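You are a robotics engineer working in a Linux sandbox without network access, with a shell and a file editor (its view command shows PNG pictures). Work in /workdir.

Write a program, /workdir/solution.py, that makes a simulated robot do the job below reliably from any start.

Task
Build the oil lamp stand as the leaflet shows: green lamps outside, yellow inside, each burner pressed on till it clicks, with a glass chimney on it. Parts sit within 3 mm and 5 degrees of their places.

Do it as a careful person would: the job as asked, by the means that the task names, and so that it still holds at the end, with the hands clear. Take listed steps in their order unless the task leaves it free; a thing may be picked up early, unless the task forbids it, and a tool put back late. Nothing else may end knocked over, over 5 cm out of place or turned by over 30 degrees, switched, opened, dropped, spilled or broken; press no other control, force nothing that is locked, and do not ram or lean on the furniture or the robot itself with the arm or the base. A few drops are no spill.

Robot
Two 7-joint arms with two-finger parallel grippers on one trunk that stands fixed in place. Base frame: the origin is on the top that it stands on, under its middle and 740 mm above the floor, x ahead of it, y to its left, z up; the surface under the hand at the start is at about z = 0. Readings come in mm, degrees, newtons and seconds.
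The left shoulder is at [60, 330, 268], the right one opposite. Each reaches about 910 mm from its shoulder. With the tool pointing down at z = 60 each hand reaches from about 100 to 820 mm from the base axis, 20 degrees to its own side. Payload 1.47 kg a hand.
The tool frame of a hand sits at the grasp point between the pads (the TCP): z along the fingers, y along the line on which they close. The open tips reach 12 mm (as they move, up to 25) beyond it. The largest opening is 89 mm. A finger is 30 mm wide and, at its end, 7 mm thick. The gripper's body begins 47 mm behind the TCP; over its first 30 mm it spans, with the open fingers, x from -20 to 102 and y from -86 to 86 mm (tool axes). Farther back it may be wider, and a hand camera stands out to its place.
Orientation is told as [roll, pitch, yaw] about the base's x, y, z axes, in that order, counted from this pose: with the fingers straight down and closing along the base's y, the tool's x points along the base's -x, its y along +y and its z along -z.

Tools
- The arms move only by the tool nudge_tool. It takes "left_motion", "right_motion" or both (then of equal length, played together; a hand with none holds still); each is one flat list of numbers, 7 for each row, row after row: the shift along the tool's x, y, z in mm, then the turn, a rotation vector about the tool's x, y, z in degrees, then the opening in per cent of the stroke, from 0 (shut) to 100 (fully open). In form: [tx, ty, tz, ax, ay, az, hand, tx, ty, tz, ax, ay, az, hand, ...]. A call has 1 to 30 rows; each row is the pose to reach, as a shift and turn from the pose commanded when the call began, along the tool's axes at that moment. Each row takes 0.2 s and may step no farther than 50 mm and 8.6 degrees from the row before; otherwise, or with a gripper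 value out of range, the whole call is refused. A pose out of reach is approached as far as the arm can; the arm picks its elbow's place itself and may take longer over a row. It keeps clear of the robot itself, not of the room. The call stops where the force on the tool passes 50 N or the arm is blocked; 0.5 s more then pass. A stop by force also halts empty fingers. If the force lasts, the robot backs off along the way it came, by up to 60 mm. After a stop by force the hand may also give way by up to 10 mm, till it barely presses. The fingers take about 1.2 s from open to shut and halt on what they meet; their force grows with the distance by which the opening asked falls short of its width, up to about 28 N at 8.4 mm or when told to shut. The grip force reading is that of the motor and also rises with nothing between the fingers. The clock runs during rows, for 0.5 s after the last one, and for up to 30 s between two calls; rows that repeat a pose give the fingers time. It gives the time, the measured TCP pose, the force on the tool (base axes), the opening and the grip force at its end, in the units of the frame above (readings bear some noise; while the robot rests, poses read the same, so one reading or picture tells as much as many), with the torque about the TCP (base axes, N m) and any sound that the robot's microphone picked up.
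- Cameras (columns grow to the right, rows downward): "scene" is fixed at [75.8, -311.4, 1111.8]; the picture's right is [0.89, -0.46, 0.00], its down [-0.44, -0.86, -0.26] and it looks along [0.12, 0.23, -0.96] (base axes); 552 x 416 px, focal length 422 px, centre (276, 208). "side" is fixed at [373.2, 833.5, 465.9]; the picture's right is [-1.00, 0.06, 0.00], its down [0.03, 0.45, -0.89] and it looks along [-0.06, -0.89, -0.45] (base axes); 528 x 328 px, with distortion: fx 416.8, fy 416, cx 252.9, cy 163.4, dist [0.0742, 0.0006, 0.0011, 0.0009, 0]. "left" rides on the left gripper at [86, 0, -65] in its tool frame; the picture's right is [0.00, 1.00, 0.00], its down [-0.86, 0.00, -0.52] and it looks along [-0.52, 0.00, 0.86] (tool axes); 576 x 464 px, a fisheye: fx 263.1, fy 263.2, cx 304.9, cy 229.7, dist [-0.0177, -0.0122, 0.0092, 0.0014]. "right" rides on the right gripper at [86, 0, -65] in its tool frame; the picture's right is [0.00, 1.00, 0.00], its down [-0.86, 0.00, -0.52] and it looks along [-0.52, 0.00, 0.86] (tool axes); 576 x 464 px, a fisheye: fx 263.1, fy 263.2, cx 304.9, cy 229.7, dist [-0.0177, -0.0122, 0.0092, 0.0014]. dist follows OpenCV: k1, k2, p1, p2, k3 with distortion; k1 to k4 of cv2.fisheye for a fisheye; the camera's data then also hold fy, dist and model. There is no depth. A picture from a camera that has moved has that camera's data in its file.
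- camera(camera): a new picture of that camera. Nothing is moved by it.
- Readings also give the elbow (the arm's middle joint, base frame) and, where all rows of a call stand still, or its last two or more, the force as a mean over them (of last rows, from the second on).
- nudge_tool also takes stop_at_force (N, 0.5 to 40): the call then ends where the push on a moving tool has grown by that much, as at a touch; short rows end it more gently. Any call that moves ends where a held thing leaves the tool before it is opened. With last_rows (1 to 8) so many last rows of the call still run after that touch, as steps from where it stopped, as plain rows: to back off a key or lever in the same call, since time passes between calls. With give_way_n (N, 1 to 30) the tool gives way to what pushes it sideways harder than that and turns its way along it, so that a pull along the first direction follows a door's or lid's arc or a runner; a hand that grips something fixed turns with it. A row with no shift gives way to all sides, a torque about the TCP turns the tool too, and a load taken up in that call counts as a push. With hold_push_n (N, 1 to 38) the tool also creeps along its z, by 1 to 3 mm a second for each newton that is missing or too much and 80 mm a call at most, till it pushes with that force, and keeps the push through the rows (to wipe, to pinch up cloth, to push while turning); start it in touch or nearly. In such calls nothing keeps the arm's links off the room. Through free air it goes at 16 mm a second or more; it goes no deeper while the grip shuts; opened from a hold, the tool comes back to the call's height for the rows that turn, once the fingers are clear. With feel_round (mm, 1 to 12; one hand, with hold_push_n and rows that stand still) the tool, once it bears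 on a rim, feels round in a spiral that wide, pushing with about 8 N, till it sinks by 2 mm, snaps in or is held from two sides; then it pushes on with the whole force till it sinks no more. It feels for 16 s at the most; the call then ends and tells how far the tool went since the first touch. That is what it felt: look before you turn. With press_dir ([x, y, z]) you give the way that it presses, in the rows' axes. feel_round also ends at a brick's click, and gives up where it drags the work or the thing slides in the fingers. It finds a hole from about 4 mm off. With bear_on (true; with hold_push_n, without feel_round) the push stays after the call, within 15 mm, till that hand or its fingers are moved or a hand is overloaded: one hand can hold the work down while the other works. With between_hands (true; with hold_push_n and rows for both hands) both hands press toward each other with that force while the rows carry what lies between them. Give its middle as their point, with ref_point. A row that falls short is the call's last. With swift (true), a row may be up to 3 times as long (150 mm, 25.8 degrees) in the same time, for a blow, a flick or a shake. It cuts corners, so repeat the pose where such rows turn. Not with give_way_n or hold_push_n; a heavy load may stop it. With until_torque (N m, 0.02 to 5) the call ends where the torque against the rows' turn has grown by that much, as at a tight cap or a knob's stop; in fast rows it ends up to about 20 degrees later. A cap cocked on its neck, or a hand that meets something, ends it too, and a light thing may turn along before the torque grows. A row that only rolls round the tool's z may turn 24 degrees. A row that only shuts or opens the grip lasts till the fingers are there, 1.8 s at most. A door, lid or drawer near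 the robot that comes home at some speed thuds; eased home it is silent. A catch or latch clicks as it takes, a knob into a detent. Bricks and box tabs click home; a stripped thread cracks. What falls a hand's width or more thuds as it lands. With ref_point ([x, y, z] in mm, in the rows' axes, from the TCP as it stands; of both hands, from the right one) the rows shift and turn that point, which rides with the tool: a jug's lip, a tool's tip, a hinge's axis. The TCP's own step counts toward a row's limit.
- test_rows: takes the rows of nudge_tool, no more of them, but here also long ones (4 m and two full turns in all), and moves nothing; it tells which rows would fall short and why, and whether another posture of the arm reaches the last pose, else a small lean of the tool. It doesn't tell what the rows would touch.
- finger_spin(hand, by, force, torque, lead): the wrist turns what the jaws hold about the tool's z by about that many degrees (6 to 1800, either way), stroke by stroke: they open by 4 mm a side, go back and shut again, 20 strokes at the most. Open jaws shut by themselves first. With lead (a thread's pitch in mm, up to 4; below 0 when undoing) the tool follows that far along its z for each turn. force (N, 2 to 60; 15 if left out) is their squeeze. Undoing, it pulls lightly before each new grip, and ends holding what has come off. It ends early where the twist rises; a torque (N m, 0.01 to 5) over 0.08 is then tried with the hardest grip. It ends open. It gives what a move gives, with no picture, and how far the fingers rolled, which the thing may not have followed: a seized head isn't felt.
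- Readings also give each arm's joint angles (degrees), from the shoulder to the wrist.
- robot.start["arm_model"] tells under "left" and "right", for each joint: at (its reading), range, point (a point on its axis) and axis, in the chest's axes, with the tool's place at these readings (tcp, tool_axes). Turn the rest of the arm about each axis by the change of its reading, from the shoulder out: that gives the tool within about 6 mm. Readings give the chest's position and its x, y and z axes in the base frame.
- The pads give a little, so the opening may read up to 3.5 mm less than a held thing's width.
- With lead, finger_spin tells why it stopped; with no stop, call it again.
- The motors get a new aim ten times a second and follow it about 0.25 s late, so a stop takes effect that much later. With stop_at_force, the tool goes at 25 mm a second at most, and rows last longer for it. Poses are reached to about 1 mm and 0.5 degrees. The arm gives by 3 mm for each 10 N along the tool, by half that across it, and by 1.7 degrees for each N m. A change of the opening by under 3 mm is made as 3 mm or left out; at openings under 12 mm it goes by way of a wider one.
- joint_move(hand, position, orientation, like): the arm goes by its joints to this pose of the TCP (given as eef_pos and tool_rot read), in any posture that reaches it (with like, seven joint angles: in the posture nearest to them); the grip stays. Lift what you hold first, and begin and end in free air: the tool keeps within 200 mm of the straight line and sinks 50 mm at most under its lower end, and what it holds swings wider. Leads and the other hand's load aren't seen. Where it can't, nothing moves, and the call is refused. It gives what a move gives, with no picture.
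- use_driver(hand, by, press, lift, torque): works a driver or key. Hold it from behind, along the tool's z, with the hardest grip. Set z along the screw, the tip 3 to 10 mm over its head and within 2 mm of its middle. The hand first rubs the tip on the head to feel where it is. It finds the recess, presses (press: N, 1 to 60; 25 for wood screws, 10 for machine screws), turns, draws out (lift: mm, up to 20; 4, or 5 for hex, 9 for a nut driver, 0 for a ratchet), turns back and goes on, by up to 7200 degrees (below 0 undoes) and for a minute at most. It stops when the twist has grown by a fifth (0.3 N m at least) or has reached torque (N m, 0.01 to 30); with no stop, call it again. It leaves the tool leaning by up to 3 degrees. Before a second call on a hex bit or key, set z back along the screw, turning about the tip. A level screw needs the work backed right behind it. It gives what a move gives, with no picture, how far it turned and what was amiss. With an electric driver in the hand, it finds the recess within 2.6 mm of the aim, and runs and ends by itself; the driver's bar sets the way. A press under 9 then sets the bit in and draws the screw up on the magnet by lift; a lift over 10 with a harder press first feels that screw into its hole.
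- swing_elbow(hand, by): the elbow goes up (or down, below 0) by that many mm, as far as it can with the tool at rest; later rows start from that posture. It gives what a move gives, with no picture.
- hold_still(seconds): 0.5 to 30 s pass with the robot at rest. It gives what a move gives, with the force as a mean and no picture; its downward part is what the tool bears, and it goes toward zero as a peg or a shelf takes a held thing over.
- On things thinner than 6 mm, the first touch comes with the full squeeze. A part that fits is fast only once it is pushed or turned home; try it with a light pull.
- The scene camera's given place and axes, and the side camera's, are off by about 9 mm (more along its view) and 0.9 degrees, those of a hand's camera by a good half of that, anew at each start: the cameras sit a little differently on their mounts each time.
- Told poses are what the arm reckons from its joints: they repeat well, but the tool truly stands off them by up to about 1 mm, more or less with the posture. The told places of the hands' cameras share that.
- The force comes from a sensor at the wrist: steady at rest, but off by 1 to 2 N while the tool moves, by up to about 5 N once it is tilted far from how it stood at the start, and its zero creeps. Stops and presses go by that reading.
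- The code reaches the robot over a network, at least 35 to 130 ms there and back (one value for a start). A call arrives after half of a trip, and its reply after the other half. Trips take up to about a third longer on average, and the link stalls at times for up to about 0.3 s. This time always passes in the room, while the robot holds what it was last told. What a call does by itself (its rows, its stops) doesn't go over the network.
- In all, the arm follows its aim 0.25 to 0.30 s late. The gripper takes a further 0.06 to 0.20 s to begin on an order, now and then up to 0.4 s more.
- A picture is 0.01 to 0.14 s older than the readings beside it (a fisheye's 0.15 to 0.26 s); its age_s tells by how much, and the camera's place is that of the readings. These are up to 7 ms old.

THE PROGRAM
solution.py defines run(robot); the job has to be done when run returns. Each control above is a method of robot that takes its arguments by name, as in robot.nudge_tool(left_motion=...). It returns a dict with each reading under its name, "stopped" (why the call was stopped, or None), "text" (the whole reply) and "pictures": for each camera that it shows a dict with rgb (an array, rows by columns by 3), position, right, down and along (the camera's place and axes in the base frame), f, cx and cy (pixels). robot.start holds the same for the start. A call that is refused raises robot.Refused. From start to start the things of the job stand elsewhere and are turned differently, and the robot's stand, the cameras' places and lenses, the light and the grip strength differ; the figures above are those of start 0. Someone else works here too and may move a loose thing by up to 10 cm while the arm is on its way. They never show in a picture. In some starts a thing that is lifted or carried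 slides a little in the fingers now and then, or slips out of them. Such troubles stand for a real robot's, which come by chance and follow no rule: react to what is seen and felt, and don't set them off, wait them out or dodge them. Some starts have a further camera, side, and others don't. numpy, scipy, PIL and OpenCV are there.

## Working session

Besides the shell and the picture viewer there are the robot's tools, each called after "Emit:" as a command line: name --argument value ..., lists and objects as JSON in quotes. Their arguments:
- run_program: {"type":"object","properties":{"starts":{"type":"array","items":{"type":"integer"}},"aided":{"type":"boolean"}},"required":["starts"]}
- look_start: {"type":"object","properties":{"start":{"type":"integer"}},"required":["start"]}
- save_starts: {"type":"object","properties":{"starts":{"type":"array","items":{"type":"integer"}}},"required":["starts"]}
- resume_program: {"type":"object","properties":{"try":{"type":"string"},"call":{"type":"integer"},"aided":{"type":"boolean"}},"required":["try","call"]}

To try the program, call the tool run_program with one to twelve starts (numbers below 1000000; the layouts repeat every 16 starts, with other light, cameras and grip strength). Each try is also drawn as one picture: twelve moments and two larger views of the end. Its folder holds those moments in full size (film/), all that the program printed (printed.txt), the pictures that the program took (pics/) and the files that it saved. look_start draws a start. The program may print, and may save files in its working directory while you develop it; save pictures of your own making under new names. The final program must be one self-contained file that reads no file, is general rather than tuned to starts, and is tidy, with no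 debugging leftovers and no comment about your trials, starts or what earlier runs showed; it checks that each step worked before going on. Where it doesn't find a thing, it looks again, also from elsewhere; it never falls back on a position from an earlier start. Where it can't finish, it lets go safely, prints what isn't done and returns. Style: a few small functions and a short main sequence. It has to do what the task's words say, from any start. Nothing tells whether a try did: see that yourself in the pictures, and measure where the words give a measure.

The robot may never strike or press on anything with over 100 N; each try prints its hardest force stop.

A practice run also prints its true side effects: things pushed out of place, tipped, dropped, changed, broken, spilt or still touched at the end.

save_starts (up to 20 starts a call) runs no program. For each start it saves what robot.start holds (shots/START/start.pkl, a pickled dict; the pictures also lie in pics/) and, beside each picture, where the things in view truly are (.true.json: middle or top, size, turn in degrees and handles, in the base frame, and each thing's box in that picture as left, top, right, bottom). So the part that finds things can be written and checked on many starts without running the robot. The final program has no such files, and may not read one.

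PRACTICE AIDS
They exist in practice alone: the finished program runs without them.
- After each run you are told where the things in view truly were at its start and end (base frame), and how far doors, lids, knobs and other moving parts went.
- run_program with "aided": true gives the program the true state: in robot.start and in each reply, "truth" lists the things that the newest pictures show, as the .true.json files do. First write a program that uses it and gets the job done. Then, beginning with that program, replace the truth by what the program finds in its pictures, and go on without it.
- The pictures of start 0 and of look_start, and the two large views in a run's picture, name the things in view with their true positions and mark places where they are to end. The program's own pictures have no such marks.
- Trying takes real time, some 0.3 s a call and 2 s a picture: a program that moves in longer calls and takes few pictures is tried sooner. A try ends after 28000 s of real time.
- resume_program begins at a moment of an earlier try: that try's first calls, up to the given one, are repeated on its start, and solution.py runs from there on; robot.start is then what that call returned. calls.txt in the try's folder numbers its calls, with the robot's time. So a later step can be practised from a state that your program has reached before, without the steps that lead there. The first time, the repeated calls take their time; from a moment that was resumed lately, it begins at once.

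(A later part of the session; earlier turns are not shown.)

```bash
cd /workdir && ls && cat mk.sh && cat src/a_head.py src/b_parts.py src/c_view.py
```

```text
__pycache__
base.py
cal1.py
cal2.py
cal3.py
dbg_log.py
ex1.py
ex2.py
ex3.py
ex4.py
ex5.py
ex6.py
ex7.py
ex8.py
fitlib.py
g1.py
geo.py
lf.py
m5.npy
mk.sh
mont.py
off.py
old
pics
pr.sh
runs
shots
solution.py
src
start0
t1.py
t10.py
t2.py
t3.py
t4.py
t5.py
t6.py
t7.py
t8.py
t9.py
t_leaf.py
tr.py
v
xbase.py
#!/bin/bash
# mk.sh dbg | final
cd /workdir
if [ "$1" = final ]; then cat src/*.py | grep -v '#dbg' > solution.py; else cat src/*.py dbg_log.py > solution.py; fi
python3 -m py_compile solution.py && wc -l solution.py
"""Builds the oil lamp stand: two posts, the rail, four tanks, four burners, four chimneys.

Lengths are mm, angles degrees, forces newtons; a pose is a 4 x 4 matrix in the base frame.
"""
import itertools
from collections import namedtuple

import cv2
import numpy as np
from scipy import ndimage
from scipy.optimize import least_squares
from scipy.spatial.transform import Rotation


class Trouble(Exception):
    """A step did not go as planned."""


class OutOfReach(Trouble):
    """The arm can't do a step in the way that was planned."""


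# ---------------------------------------------------------------- geometry

def pose(x=0, y=0, z=0, roll=0, pitch=0, yaw=0):
    m = np.eye(4)
    m[:3, :3] = Rotation.from_euler("xyz", [roll, pitch, yaw], degrees=True).as_matrix()
    m[:3, 3] = x, y, z
    return m


DOWN = pose(pitch=180)
inv = np.linalg.inv


def moved(m, points):
    return np.asarray(points, float) @ m[:3, :3].T + m[:3, 3]


def raised(m, by):
    return pose(z=by) @ m


def heading(m):
    return np.degrees(np.arctan2(-m[0, 1], m[1, 1]))


def wrap(angle, period=360):
    return (angle + period / 2) % period - period / 2


def apart(a, b):
    """Horizontal distance between two poses."""
    return np.hypot(*(a[:2, 3] - b[:2, 3]))


def difference(a, b):
    """Shift and turn from pose a to pose b, along the axes of a."""
    d = inv(a) @ b
    return np.r_[d[:3, 3], Rotation.from_matrix(d[:3, :3]).as_rotvec(degrees=True)]


def displaced(m, change):
    """The opposite of difference()."""
    d = np.eye(4)
    d[:3, :3] = Rotation.from_rotvec(change[3:], degrees=True).as_matrix()
    d[:3, 3] = change[:3]
    return m @ d


def block(xs, ys, zs, step=12):
    """Points that fill a box."""
    axes = [np.linspace(a, b, int(abs(b - a) / step) + 2) for a, b in (xs, ys, zs)]
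    return np.array(list(itertools.product(*axes)))


def unit(vectors):
    return vectors / (np.linalg.norm(vectors, axis=-1, keepdims=True) + 1e-9)


def sample(image, uv, how=cv2.INTER_LINEAR):
    """The image's values at a two-dimensional array of (column, row) places."""
    uv = np.clip(uv, -9, 9999).astype(np.float32)
    return cv2.remap(image, uv[..., 0], uv[..., 1], how)


# ---------------------------------------------------------------- the parts

PEGS, HOLES = (-172, 172), (-117, -39, 39, 117)
FOOT_TOP = 28


def ring(x, z, radius):
    """Points on a level circle, each with its tangent."""
    a = np.linspace(0, 2 * np.pi, int(10 + 1.3 * radius), endpoint=False)
    c, s, zero = np.cos(a), np.sin(a), 0 * a
    return np.c_[x + radius * c, radius * s, z + zero, -s, c, zero]


def segment(a, b, step):
    """Points on a straight edge, each with its tangent."""
    way = np.subtract(b, a)
    count = int(np.linalg.norm(way) / step) + 1
    return np.c_[a + np.outer(np.arange(count) + 0.5, way) / count, np.tile(way / np.linalg.norm(way), (count, 1))]


def turned(profile, rings=()):
    """The outline of a turned shape, given by (radius, height) corners, as a function of the eye's place."""
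    creases = [ring(0, z, radius) for radius, z in [*profile, *rings] if radius > 0]
    section = np.zeros((1000, 400), np.uint8)
    corners = np.array([(-2, profile[0][1]), *profile, (-2, profile[-1][1])]) + (0, 5)
    section = cv2.erode(cv2.fillPoly(section, [np.int32(10 * corners)], 1), np.ones((7, 7)))

    def outline(eye):
        edges = list(creases)
        for (r1, z1), (r2, z2) in zip(profile, profile[1:]):
            grazing = (r1 + (r2 - r1) / max(z2 - z1, 1) * (eye[2] - z1)) / np.hypot(*eye[:2])
            if z2 - z1 > 2 and abs(grazing) < 1:
                for a in np.arctan2(eye[1], eye[0]) + np.arccos(grazing) * np.array([1, -1]):
                    c, s = np.cos(a), np.sin(a)
                    edges.append(segment((r1 * c, r1 * s, z1), (r2 * c, r2 * s, z2), 3))
        edges = np.concatenate(edges)
        rays = edges[:, None, :3] + unit(eye - edges[:, None, :3]) * np.arange(1, 70, 1.5)[:, None]
        inside = sample(section, 10 * np.stack([np.hypot(rays[..., 0], rays[..., 1]), rays[..., 2] + 5], -1))
        return edges[~inside.any(1)]
    return outline


def board(half_x, half_y, top, eye):
    """The top edges of a board, and the bottom edges that face the eye."""
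    corners = np.array([(1, 1), (-1, 1), (-1, -1), (1, -1), (1, 1)]) * (half_x, half_y)
    return [segment((*a, z), (*b, z), 12) for a, b in zip(corners, corners[1:]) for z in (top, 0)
            if z or (eye[:2] - a) @ (a + b) > 0]


def rail_outline(eye):
    holes = [ring(x, 16, 18.75) for x in HOLES] + [ring(x, 16, 7.4) for x in PEGS]
    return np.concatenate(board(195, 28, 16, eye) + holes)


def foot_outline(eye):
    pegs = [PEG.outline(eye - (x, 0, FOOT_TOP)) + (x, 0, FOOT_TOP, 0, 0, 0) for x in PEGS]
    return np.concatenate(board(205, 50, FOOT_TOP - 3, eye) + pegs)


PEG_SHAPE = [(9.5, 0), (9.5, 26), (7.5, 31)]
POST_SHAPE = [(17, 0), (17, 62), (7, 62), (7, 82), (4.3, 87)]
TANK_SHAPE = [(18, 0), (18, 14), (24, 14), (24, 46), (20, 50), (11.3, 50), (11.3, 56.5), (10, 58)]
BURNER_SHAPE = [(16, 0), (16, 8), (21.6, 8), (21.6, 19), (18.3, 19), (18.3, 11), (4, 11), (4, 26), (2.8, 26), (2.8, 33)]
CHIMNEY_SHAPE = [(16, 0), (16, 10), (20.3, 22), (20.3, 31), (15.5, 47), (15.5, 56)]

# faintest: the least likeness() that counts as seeing it; rim: radius and height of its most telling circle;
# tips: how high the finger tips stay above its underside; depth: how far it sinks onto its seat.
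Kind = namedtuple("Kind", "name outline length width height faintest rim tips depth", defaults=[None] * 3)
FOOT = Kind("foot", foot_outline, 410, 100, FOOT_TOP, 0.3)
PEG = Kind("peg", turned(PEG_SHAPE), 0, 19, 31, 0.35)
RAIL = Kind("rail", rail_outline, 390, 56, 16, 0.45, None, 2.5, 25)
POST = Kind("post", turned(POST_SHAPE, [(17.4, 40)]), 0, 34, 87, 0.4, (17, 62), 28, 31)
TANK = Kind("tank", turned(TANK_SHAPE), 0, 48, 58, 0.45, (23, 47), 21, 14)
BURNER = Kind("burner", turned(BURNER_SHAPE), 0, 43, 33, 0.4, (20, 19), 5, 7)
CHIMNEY = Kind("chimney", turned(CHIMNEY_SHAPE, [(14, 56)]), 0, 40.5, 56, 0.22, (15, 56), 12.5, 8)

# How far a part may be off where it is expected, along and about its own axes.
ON_TABLE, ON_STAND, IN_HAND = (10, 10, 0, 0, 0, 3), (4, 4, 0, 0, 0, 1), (2, 1, 2, 0, 2, 0.2)

# An upright box with rounded corners, from the table up to its top.
Solid = namedtuple("Solid", "pose half_x half_y radius top")


class Thing:
    """A part; its pose is that of the middle of its underside."""

    def __init__(self, kind, place, colour=None):
        self.kind, self.pose, self.colour = kind, place, colour

    def solid(self):
        kind, flat = self.kind, pose(*self.pose[:2, 3], yaw=heading(self.pose))
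        size = (kind.length / 2, kind.width / 2, 0) if kind.length else (0, 0, kind.width / 2)
        return Solid(flat, *size, self.pose[2, 3] + kind.height)

    def blocks(self):
        """Point clouds whose hulls cover the part, in its own frame."""
        kind = self.kind
        if kind.length:
            ends = np.linspace(-kind.length / 2, kind.length / 2, 9)
            return [block(xs, (-kind.width / 2, kind.width / 2), (0, kind.height), 60) for xs in zip(ends, ends[1:])]
        return [np.concatenate([kind.outline(np.array([x, 0, 200.0]))[::2, :3] for x in (-200, 200)])]


# ---------------------------------------------------------------- pictures

def edge_field(rgb, floor):
    """The edge direction at each pixel as a doubled-angle vector; short where the edge is under the floor."""
    gx, gy = (cv2.Sobel(rgb, -1, dx, 1 - dx, scale=1 / 8) for dx in (1, 0))
    energy = (gx * gx + gy * gy).sum(2)
    return np.dstack([(gx * gx - gy * gy).sum(2), (2 * gx * gy).sum(2)]) / (energy + floor)[..., None]


def doubled(directions):
    x, y = np.moveaxis(directions, -1, 0)
    return np.stack([x * x - y * y, 2 * x * y], -1)


class View:
    """A picture with its camera; a hand's camera rides on that hand's calibrated mount."""

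    def __init__(self, picture, hand=None):
        self.picture, self.hand = picture, hand
        self.rgb = picture["rgb"].astype(np.float32)
        self.told = np.eye(4)
        self.told[:3] = np.array([picture[k] for k in ("right", "down", "along", "position")]).T
        self.usable = np.zeros(self.rgb.shape[:2], np.float32)
        self.usable[3:-3, 3:-3] = 1
        if hand:
            self.tool = self.told @ inv(CAMERA)
            self.tool[:3, 3] = hand.pose[:3, 3]
            self.told = self.tool @ CAMERA
            rows, columns = np.indices(self.usable.shape)
            self.usable *= np.hypot(columns - picture["cx"], rows - picture["cy"]) < 1.05 * picture["f"]
            self.hide(self.tool, hand_blocks(hand.width), 4 if hand.mount.any() else 20)
        self.smooth = cv2.GaussianBlur(self.rgb, None, 0.7)
        slope = sum(cv2.Sobel(self.smooth, -1, dx, 1 - dx, scale=1 / 8) ** 2 for dx in (1, 0)).sum(2)
        self.noise = np.percentile(slope[self.usable > 0], 30) + 0.05
        self.edges = edge_field(self.smooth, 8 * self.noise)

    def hide(self, place, blocks, margin=4):
        """Leaves out the part of the picture that these point clouds cover."""
        covered = np.zeros(self.usable.shape, np.uint8)
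        for points in blocks:
            cv2.fillConvexPoly(covered, cv2.convexHull(self.project(moved(place, points)).astype(np.int32)), 1)
        self.usable = self.usable * (cv2.dilate(covered, np.ones((2 * margin + 1,) * 2)) == 0)

    def camera(self):
        return displaced(self.told, self.hand.mount) if self.hand else self.told

    def pixels(self, points):
        """Where points, given in the camera's frame, lie in the picture."""
        p = self.picture
        x, y, z = np.moveaxis(points, -1, 0)
        if p.get("model") == "fisheye":
            off = np.hypot(x, y) + 1e-9
            angle = np.arctan2(off, z)
            scale = angle * np.polyval([*p["dist"][::-1], 1], np.minimum(angle, 1.3) ** 2) / off
        else:
            scale = 1 / np.maximum(z, 1)
        return np.stack([p["cx"] + p["f"] * scale * x, p["cy"] + p.get("fy", p["f"]) * scale * y], -1)

    def project(self, points):
        return self.pixels(moved(inv(self.camera()), points))

    def sees(self, uv):
        return sample(self.usable, uv) > 0.99


class Sighting:
    """A thing's outline laid over a view, and slid by up to so many pixels to where it fits best."""

    def __init__(self, thing, view, slide=0):
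        self.thing, self.view = thing, view
        edges = thing.kind.outline(moved(inv(thing.pose), view.camera()[:3, 3]))
        uv = view.project(moved(thing.pose, edges[:, :3]))
        along = unit(view.project(moved(thing.pose, edges[:, :3] + 0.1 * edges[:, 3:])) - uv)
        seen = view.sees(uv[None])[0]
        self.points, self.uv, self.normals = edges[seen, :3], uv[seen], along[seen, ::-1] * (1, -1)
        self.share, self.score = seen.mean(), 0
        if seen.any():
            shifts = np.array(list(itertools.product(range(-slide, slide + 1), repeat=2)))
            scores = (sample(view.edges, self.uv + shifts[:, None]) * doubled(self.normals)).sum(2).mean(1)
            self.uv, self.score = self.uv + shifts[scores.argmax()], scores.max()

    def snap(self, reach):
        """Moves each point across the outline onto the edge that the picture shows there."""
        steps = np.arange(-reach - 1, reach + 1.1, 0.5)
        across = self.uv[:, None] + steps[:, None] * self.normals[:, None]
        along = self.normals[:, None, ::-1] * (1, -1)
        colours = sum(sample(self.view.rgb, across + k * along, cv2.INTER_CUBIC) for k in (-1.5, -0.5, 0.5, 1.5)) / 4
        slope = np.linalg.norm(colours[:, 2:] - colours[:, :-2], axis=2)
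        a, b, c = slope[:, :-2], slope[:, 1:-1], slope[:, 2:]
        merit = b * (b >= np.maximum(a, c)) / (1 + (steps[2:-2] / reach) ** 2)
        best = np.arange(len(b)), merit.argmax(1)
        between = 0.25 * (a - c)[best] / np.minimum((a - 2 * b + c)[best], -1e-6)
        self.uv = self.uv + (steps[2:-2][best[1]] + between)[:, None] * self.normals
        self.weights = merit[best] ** 2 / (merit[best] ** 2 + 30 * self.view.noise)

    def misses(self, change):
        """The outline's distances from its edges, once the thing and the camera are displaced."""
        to_camera = inv(displaced(self.view.camera(), change[6:])) @ displaced(self.thing.pose, change[:6])
        return ((self.view.pixels(moved(to_camera, self.points)) - self.uv) * self.normals).sum(1)


def fit(things, views, spread, slide, hands=()):
    """Moves the things, and the camera mounts of these hands, till outlines and pictures agree.
    spread: how far the things may be expected to be off, along and about their own axes."""
    unknowns = [*things, *hands]
    stiffness = 1 / np.maximum([*spread] * len(things) + [5, 5, 5, 0.6, 0.6, 0.6] * len(hands), 1e-3) ** 2
    total = np.concatenate([np.zeros(6 * len(things))] + [hand.mount for hand in hands])
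    for reach in (3, 2.5, 2, 1.5, 1.5):
        terms = []
        for thing, view in itertools.product(things, views):
            sighting = Sighting(thing, view, slide if reach == 3 else 0)
            if sighting.share > 0.3 and sighting.score > 0.1:
                sighting.snap(reach)
                misses = sighting.misses(np.zeros(12))
                slopes = np.zeros((len(misses), len(total)))
                for offset, owner in ((0, thing), (6, view.hand)):
                    for k in range(6 * (owner in unknowns)):
                        nudged = sighting.misses(0.01 * np.eye(12)[offset + k])
                        slopes[:, 6 * unknowns.index(owner) + k] = (nudged - misses) / 0.01
                terms.append((misses, slopes, sighting.weights))
        if not terms:
            return
        misses, slopes, weights = map(np.concatenate, zip(*terms))
        step = np.zeros(len(total))
        for tolerance in np.geomspace(10, reach / 4, 8):
            weighted = slopes.T * weights / (1 + ((misses + slopes @ step) / tolerance) ** 2)
            step = -np.linalg.solve(weighted @ slopes + np.diag(stiffness), weighted @ misses + stiffness * total)
        total += step
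        for thing, change in zip(things, step.reshape(-1, 6)):
            thing.pose = displaced(thing.pose, change)
        for hand, mount in zip(hands, total.reshape(-1, 6)[len(things):]):
            hand.mount = mount.copy()


def likeness(thing, views, slide=0):
    """How well the thing's outline agrees with the pictures, from 0 to 1; near views count most."""
    sightings = [Sighting(thing, view, slide) for view in views]
    weights = [(s.share > 0.4) * s.share / np.sum((s.view.told - thing.pose)[:3, 3] ** 2) for s in sightings]
    return np.dot(weights, [s.score for s in sightings]) / (sum(weights) + 1e-12)
```

```bash
cd /workdir && cat src/d_hand.py src/e_room.py
```

```text
# ---------------------------------------------------------------- the hands

STROKE = 88.8
CAMERA = pose(86.3, 0, -64.7) @ pose(pitch=-31.1) @ pose(yaw=90)


def tip_reach(width):
    """How far the finger tips stand out beyond the TCP; they advance as they shut."""
    return np.sqrt(2989 - (width / 2 - 9.4) ** 2) - 30


def hand_blocks(width):
    """Fingers, knuckles, links and body as point clouds in the tool frame."""
    tip, half = tip_reach(width), width / 2
    finger = [(15, 7, 0, 15), (15, 13, 15, 38), (19, 20, 38, 52), (12, 33, 52, 62), (12, 45, 62, 78)]
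    blocks = [block((-x, x), (s * half, s * (half + y)), (tip - a, tip - b))
              for x, y, a, b in finger for s in (1, -1)]
    return blocks + [block((-22, 22), (y, y + 26), (-47, -100), 25) for y in range(-52, 52, 26)]


def hand_points(width):
    camera = block((70, 110), (-16, 16), (-56, -95), 20)
    wrist = block((-42, 42), (-55, 55), (-90, -260), 60)
    return np.concatenate(hand_blocks(width) + [camera, wrist])


class Hand:
    """One arm. Long moves are planned in polar poses about its shoulder: radius,
    azimuth (outward is positive), height, wrist turn and lean about the closing line."""

    def __init__(self, robot, name):
        self.robot, self.name = robot, name
        self.side = 1 if name == "left" else -1
        self.shoulder = np.array([*robot.start["arm_model"][name]["point"][0][:2], robot.start["chest position"][2]])
        self.mount = np.zeros(6)
        self.opening = STROKE
        self.held, self.grip, self.first_seen = None, None, None
        self.read(robot.start)
        self.aim = self.pose

    def read(self, reply):
        def value(key):
            return np.array(reply[f"{self.name}_{key}"], float)
        self.pose = pose(*value("eef_pos"), *value("tool_rot")) @ DOWN
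        self.force, self.width, self.joints = value("force"), float(value("width")), value("joint angles")
        self.text = reply["text"]
        return bool(reply["stopped"]) or "out of reach" in self.text

    def rows(self, poses):
        opening = 100 * min(self.opening / STROKE, 1)
        return {f"{self.name}_motion": [float(v) for p in poses for v in (*difference(self.aim, p), opening)]}

    def play(self, poses, **options):
        """Runs through the poses; tells whether the call was stopped."""
        for first in range(0, len(poses), 30):
            part = poses[first:first + 30]
            stopped = self.read(self.robot.nudge_tool(**self.rows(part), **options))
            if stopped or "hold_push_n" in options:
                self.aim = self.pose
                return stopped
            self.aim = displaced(part[-1], 0.5 * difference(part[-1], self.pose))
        return False

    def line(self, goal, step=30):
        change = difference(self.aim, goal)
        count = int(max(np.linalg.norm(change[:3]) / step, np.linalg.norm(change[3:]) / 7)) + 1
        return [displaced(self.aim, change * (k + 1) / count) for k in range(count)]

    def follow(self, poses):
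        if self.play(poses + poses[-1:]):
            raise Trouble(f"the {self.name} hand was held up on its way")

    def glide(self, goal, step=30):
        self.follow(self.line(goal, step))

    def swing(self, polar):
        """Goes by the joints to a polar pose, with the elbow up."""
        radius, azimuth, _, turn, lean = polar
        goal = self.place_of(polar)
        like = [-azimuth, (radius - 480) / 5, 0, 205 - radius / 4.8, 0, 80, turn - 180]
        stopped = self.read(self.robot.joint_move(
            hand=self.name, position=goal[:3, 3].tolist(), orientation=[0, float(lean), float(heading(goal))],
            like=[float(angle) for angle in like]))
        self.aim = self.pose
        if stopped:
            raise Trouble(f"the {self.name} hand was held up on its way")

    def jaws(self, opening):
        self.opening = opening
        self.play([self.aim])

    def reaches(self, poses):
        return "fall short" not in self.robot.test_rows(**self.rows(poses))["text"]

    def wrist(self, tool):
        """Where the forearm meets the wrist, with the tool at this pose."""
        axis = tool[:3, 2]
        top = tool[:3, 3] - 247 * axis
        inward = (self.shoulder - top) * (1, 1, 0)
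        return top + 76 * unit(inward - (inward @ axis) * axis)

    def spans(self, tool):
        """Whether the pose is neither too far from the shoulder nor too near to it."""
        wrist = self.wrist(tool) - self.shoulder
        return np.hypot(*wrist[:2]) > 108 and np.linalg.norm(wrist) < 640

    def place_of(self, polar):
        radius, azimuth, z, turn, lean = polar
        a = np.radians(azimuth)
        x, y = self.shoulder[:2] + radius * np.array([np.cos(a), self.side * np.sin(a)])
        return pose(x, y, z, 0, lean, self.side * (azimuth + turn)) @ DOWN

    def polar_of(self, tool, near=170):
        x, y = tool[:2, 3] - self.shoulder[:2]
        azimuth = np.degrees(np.arctan2(self.side * y, x))
        turn = near + wrap(self.side * heading(tool) - azimuth - near)
        lean = np.degrees(np.arcsin(tool[2, 0]))
        return np.array([np.hypot(x, y), azimuth, tool[2, 3], turn, lean])

    def polar(self):
        return self.polar_of(self.aim, near=self.joints[6] + 180)

    def arc(self, a, b):
        """The poses on the way between two polar poses."""
        d = b - a
        length = np.linalg.norm([d[0], d[2], np.radians(d[1]) * max(a[0], b[0])])
        count = int(max(length / 35, np.hypot(d[1] + d[3], d[4]) / 7.5)) + 1
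        return [self.place_of(a + d * (k + 1) / count) for k in range(count)]

    def look(self):
        self.read(self.robot.hold_still(seconds=0.5))
        return View(self.robot.camera(camera=self.name)["pictures"][self.name], self)


# ---------------------------------------------------------------- the room

class Room:
    """What is known of the table: the leaflet, the loose parts and the stand as built so far."""

    def __init__(self, hands, leaflet):
        self.hands, self.leaflet = hands, leaflet
        self.fixed = [Solid(pose(*hand.shoulder[:2]), 0, 0, 50, 330) for hand in hands]
        self.fixed += [Solid(pose(), 0, 0, 45, 110), Solid(pose(-10), 75, 25, 0, 120), Solid(pose(-70), 40, 0, 25, 700)]
        self.loose, self.built, self.clutter, self.banned = [], [], [], []

    def solids(self, but=()):
        return self.fixed + self.clutter + [thing.solid() for thing in self.loose + self.built if thing not in but]

    def clearance(self, points, but=()):
        """The distance of each point from the nearest thing on the table, or from the wall."""
        u, v, z = np.moveaxis(moved(inv(self.leaflet), points), -1, 0)
        gap = np.minimum(200 - u, np.maximum.reduce([0.5 * z - 0.866 * u, abs(v) - 225, z - 275]))
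        for solid in self.solids(but):
            gap = np.minimum(gap, np.maximum(aside(solid, points), z - solid.top))
        return gap


def aside(solid, points):
    """The horizontal distance of points from a solid."""
    x, y, _ = np.moveaxis(abs(moved(inv(solid.pose), points)), -1, 0)
    return np.hypot(np.maximum(x - solid.half_x, 0), np.maximum(y - solid.half_y, 0)) - solid.radius


def room_for(hand, room, poses, opening=None, load=None, but=()):
    """The clearance of the hand, its wrist and its load at each of the poses."""
    points = hand_points(hand.width if opening is None else opening)
    if load is not None:
        points = np.concatenate([points, load])
    wrists = np.array([hand.wrist(p) for p in poses])
    return np.minimum(room.clearance(np.array([moved(p, points) for p in poses]), but).min(1),
                      room.clearance(wrists - (0, 0, 60), but))


def route(hand, room, goal):
    """The polar stops of a clear way to the goal: up, round and down again."""
    start = hand.polar()
    load = moved(hand.grip, np.concatenate(hand.held.blocks())) if hand.held else None
    ways = []
    for rise, widest in itertools.product((0, 70, 140), (700, 560, 400, 260)):
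        height = min(max(start[2], goal[2]) + rise, 400)
        stops = [start] + [np.array([np.clip(q[0], 230, widest), q[1], height, *q[3:]]) for q in (start, goal)] + [goal]
        if all(hand.spans(hand.place_of(q)) for q in stops[1:3]):
            gaps = room_for(hand, room, [p for a, b in zip(stops, stops[1:]) for p in hand.arc(a, b)], load=load)
            if gaps.min() >= min(25, gaps[0] - 1, gaps[-1] - 1):
                return stops
            ways.append((gaps.min(), stops))
    gap, stops = max(ways, key=lambda way: way[0], default=(0, None))
    if gap < 8:
        raise Trouble(f"no clear way for the {hand.name} hand")
    return stops


def travel(hand, room, goal):
    start, up, over, goal = route(hand, room, np.array(goal, float))
    if np.linalg.norm(up - start) > 3:
        hand.follow(hand.arc(start, up))
    legs = int(abs(over[1] - up[1]) / 55) + 1
    for k in range(legs):
        hand.swing(up + (over - up) * (k + 1) / legs)
    if np.linalg.norm(goal - over) > 3:
        hand.follow(hand.arc(over, goal))


def park(hand, room):
    """Draws the hand back beside its shoulder, out of the other hand's way."""
    spots = [np.array([230, azimuth, 340, 90, 0]) for azimuth in (60, 90, 30)]
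    spot = max(spots, key=lambda q: min(room_for(hand, room, [hand.place_of(q)])[0], 50))
    if np.linalg.norm(hand.polar() - spot) > 15:
        travel(hand, room, spot)
```

```bash
cd /workdir && cat src/f_survey.py
```

```text
# ---------------------------------------------------------------- finding things

def table_grid(z, step):
    x, y = np.meshgrid(np.arange(-200, 1000, step), np.arange(-900, 900, step), indexing="ij")
    return np.stack([x, y, np.full(x.shape, z)], -1).astype(float)


def plan_views(views, measure, grid):
    """What each view shows of a measure at the grid's points; NaN where it doesn't see them."""
    places = [view.project(grid) for view in views]
    return np.array([np.where(view.sees(uv), sample(measure(view), uv), np.nan) for view, uv in zip(views, places)])


def vote(views, test, grid):
    """The share of the views in which each grid point passes a test on its colour."""
    votes = plan_views(views, lambda view: test(*tint(view)).astype(np.float32), grid)
    return (np.nansum(votes, 0) / (np.isfinite(votes).sum(0) + 0.3)).astype(np.float32)


def tint(view):
    """How much redder than green, and how much greener than blue, each pixel is than the table."""
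    uv = view.project(table_grid(0, 20)[15:36, 15:78])
    logs = np.log(view.smooth + 5)
    table = sample(logs, uv)[view.sees(uv)]
    red, green, blue = np.moveaxis(logs - (np.median(table, 0) if len(table) > 50 else 0), -1, 0)
    return red - green, green - blue


def match(image, grid, pattern, angles):
    """Where and how turned pattern(x, y), a map of +1, 0 and -1, fits a plan view best."""
    step = grid[1, 0, 0] - grid[0, 0, 0]
    span = np.arange(-(420 // step), 420 // step + 1) * step
    x, y = np.meshgrid(span, span, indexing="ij")
    found = []
    for angle in angles:
        c, s = np.cos(np.radians(angle)), np.sin(np.radians(angle))
        kernel = pattern(c * x + s * y, c * y - s * x).astype(np.float32)
        kernel = kernel / np.where(kernel > 0, (kernel > 0).sum(), (kernel < 0).sum()).astype(np.float32)
        score = cv2.filter2D(image, -1, kernel, borderType=cv2.BORDER_CONSTANT)
        at = np.unravel_index(score.argmax(), score.shape)
        found.append((score[at], pose(*grid[at][:2], yaw=angle)))
    return max(found, key=lambda f: f[0])[1]


def find_leaflet(views):
    """The middle of the leaflet's lower edge, with x toward the wall behind it."""
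    def brightness(view):
        grey = cv2.morphologyEx(view.rgb.mean(2), cv2.MORPH_CLOSE, np.ones((13, 13)))
        uv = view.project(grid[40:90, 60:165])
        return grey / np.percentile(sample(grey, uv)[view.sees(uv)], 40)

    def pattern(x, y):
        sheet = (0 < x) & (x < 50) & (abs(y) < 215)
        return 1 * sheet - ((-50 < x) & (x < 0) & (abs(y) < 400)) - ((0 < x) & (x < 90) & (abs(abs(y) - 325) < 90))

    grid = table_grid(0, 8)
    white = np.nan_to_num(np.clip(np.fmin.reduce(plan_views(views, brightness, grid)) * 5 - 6.5, -0.5, 0.5))
    return match(cv2.morphologyEx(white, cv2.MORPH_CLOSE, np.ones((7, 7))), grid, pattern, range(-80, 81, 2))


def find_board(kind, views, test):
    def pattern(x, y):
        beyond = np.maximum(abs(x) - kind.length / 2, abs(y) - kind.width / 2)
        return 1 * (beyond < 0) - ((0 < beyond) & (beyond < 30))

    grid = table_grid(kind.height * 0.7, 4)
    return Thing(kind, match(vote(views, test, grid), grid, pattern, range(0, 180, 2)))


def rim_spots(kind, views, room):
    """The places where the views agree on a circle like this kind's rim, best first."""
    radius, height = kind.rim
    grid = table_grid(height, 2)
    offsets = 2 * np.moveaxis(np.mgrid[-14:15, -14:15], 0, -1)
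    band = np.exp(-(np.linalg.norm(offsets, axis=2) - radius) ** 2 / 4)
    kernel = (doubled(unit(offsets[..., ::-1])) * band[..., None] / band.sum()).astype(np.float32)
    field, weight = 0, 0.3
    for view in views:
        near = np.float32(400 ** 2 / np.sum((grid - view.told[:3, 3]) ** 2, -1))
        uv = view.project(grid)
        seen = cv2.erode(np.float32(view.sees(uv)), None) * near ** 2
        field, weight = field + edge_field(sample(view.smooth, uv), 15 * view.noise) * seen[..., None], weight + seen
    score = sum(cv2.filter2D(field[..., k] / weight, -1, kernel[..., k]) for k in (0, 1))
    peaks = (score == ndimage.maximum_filter(score, 11)) & (score > 0.1)
    spots = grid[peaks][np.argsort(-score[peaks])] * (1, 1, 0)
    return [pose(*spot) for spot in spots[room.clearance(spots + (0, 0, 10)) > 10][:24]]


def find_small_parts(views, room):
    """Adds the turned parts that stand on the free table, the most convincing first."""
    guesses = [Thing(kind, spot) for kind in (POST, TANK, BURNER, CHIMNEY) for spot in rim_spots(kind, views, room)]
    scores = [likeness(guess, views, 1) for guess in guesses]
    for k in np.argsort(scores)[::-1]:
        thing = guesses[k]
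        if scores[k] > thing.kind.faintest and room.clearance(thing.pose[:3, 3] + (0, 0, 5)) > 15:
            fit([thing], views, ON_TABLE, 1)
            if thing.kind is TANK:
                thing.colour = colour_of(thing, views)
            room.loose.append(thing)
            print(thing.kind.name[:2] + (thing.colour or ' ')[0], *thing.pose[:2, 3].round().astype(int), '%.2f' % scores[k], end=', ')  #dbg


def colour_of(tank, views):
    body = moved(tank.pose, block((-14, 14), (-14, 14), (30, 30), 7))[None]
    return "green" if np.nanmedian(plan_views(views, lambda view: tint(view)[0], body)) < -0.3 else "yellow"


def find_clutter(views, room):
    """Brightly coloured things that are none of the parts."""
    grid = table_grid(30, 4)
    bright = vote(views, lambda redder, greener: (greener > 0.6) | (redder < -0.4), grid) > 0.5
    labels, count = ndimage.label(ndimage.binary_opening(bright & (room.clearance(grid * (1, 1, 0)) > 15), iterations=2))
    for label in range(1, count + 1):
        centre, radius = cv2.minEnclosingCircle(np.float32(grid[labels == label][:, :2]))
        room.clutter.append(Solid(pose(*centre), 0, 0, radius + 20, 120))
        print('  clutter', np.round(centre), round(radius))  #dbg


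def tour(hand, room):
    """Pictures of this hand's side of the table, from a wide and a narrow ring."""
    spots = [(340, 60, 290, 90, 0)] + [(520, azimuth, 290, 90, 0) for azimuth in (45, 15, -15, -45)]
    spots += [(330, -60, 290, 90, 0)] + [(340, azimuth, 290, 250, 0) for azimuth in (-65, -35, 0, 35, 70)]
    views = []
    for spot in map(np.array, spots):
        while spot[0] > 240 and room_for(hand, room, [hand.place_of(spot)])[0] < 30:
            spot[0] -= 40
        if room_for(hand, room, [hand.place_of(spot)])[0] >= 30:
            travel(hand, room, spot)
            views.append(hand.look())
    park(hand, room)
    return views


def find_stand(views, room):
    """Finds the foot; what is built on it goes where the foot has gone."""
    foot = find_board(FOOT, views, lambda redder, greener: (redder > 0.3) & (greener > 0.1))
    fit([foot], views, ON_TABLE, 8)
    print('  foot', foot.pose[:2, 3].round(1), round(heading(foot.pose), 1), round(likeness(foot, views), 2), TRUE(foot))  #dbg
    if likeness(foot, views) < FOOT.faintest:
        raise Trouble("the foot is not to be seen")
    before = heading(room.built[0].pose) if room.built else 90
    foot.pose = pose(*foot.pose[:2, 3], yaw=before + wrap(heading(foot.pose) - before, 180))
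    if room.built:
        shift = foot.pose @ inv(room.built[0].pose)
        for thing in room.built:
            thing.pose = shift @ thing.pose
    else:
        room.built = [foot] + [Thing(PEG, foot.pose @ pose(x, 0, FOOT_TOP)) for x in PEGS]


def calibrate(hand, room, views):
    """Refines the camera's mount with low views round a part, as near as those in which it will work."""
    things = [thing for thing in room.loose if thing.kind is not CHIMNEY]
    best = pose(*hand.shoulder) @ pose(350, -100 * hand.side)
    views = [view for view in views if view.hand is hand]
    for thing in sorted(things, key=lambda thing: apart(thing.pose, best)):
        radius, azimuth = hand.polar_of(thing.pose)[:2]
        spots = [(radius, azimuth, 135, turn, 0) for turn in (30, 120, 210, 300)]
        poses = [hand.place_of(spot) for spot in spots]
        if radius > 230 and hand.spans(poses[0]) and room_for(hand, room, poses).min() > 25:
            for spot in spots:
                travel(hand, room, spot)
                views.append(hand.look())
            break
    fit(things, views, ON_TABLE, 2, [hand])
    print('  mount', hand.mount.round(2), CALL())  #dbg
    park(hand, room)


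def survey(room):
    """Looks over the whole table. The first time, the rail also serves to calibrate the hands' cameras."""
    for hand in room.hands:
        park(hand, room)
    views = [view for hand in room.hands for view in tour(hand, room)]
    room.loose, room.clutter = [], []
    if all(thing.kind is not RAIL for thing in room.built):
        rail = find_board(RAIL, views, lambda redder, greener: (greener > 0.3) & (0 < redder) & (redder < 0.35))
        for slide in (12, 4):
            fit([rail], views, ON_TABLE, slide, () if room.built else room.hands)
        print('  rail', rail.pose[:2, 3].round(1), round(heading(rail.pose), 1), round(likeness(rail, views), 2), TRUE(rail), [h.mount.round(2) for h in room.hands])  #dbg
        if likeness(rail, views) > RAIL.faintest:
            room.loose.append(rail)
    find_stand(views, room)
    find_small_parts(views, room)
    find_clutter(views, room)
    return views
```

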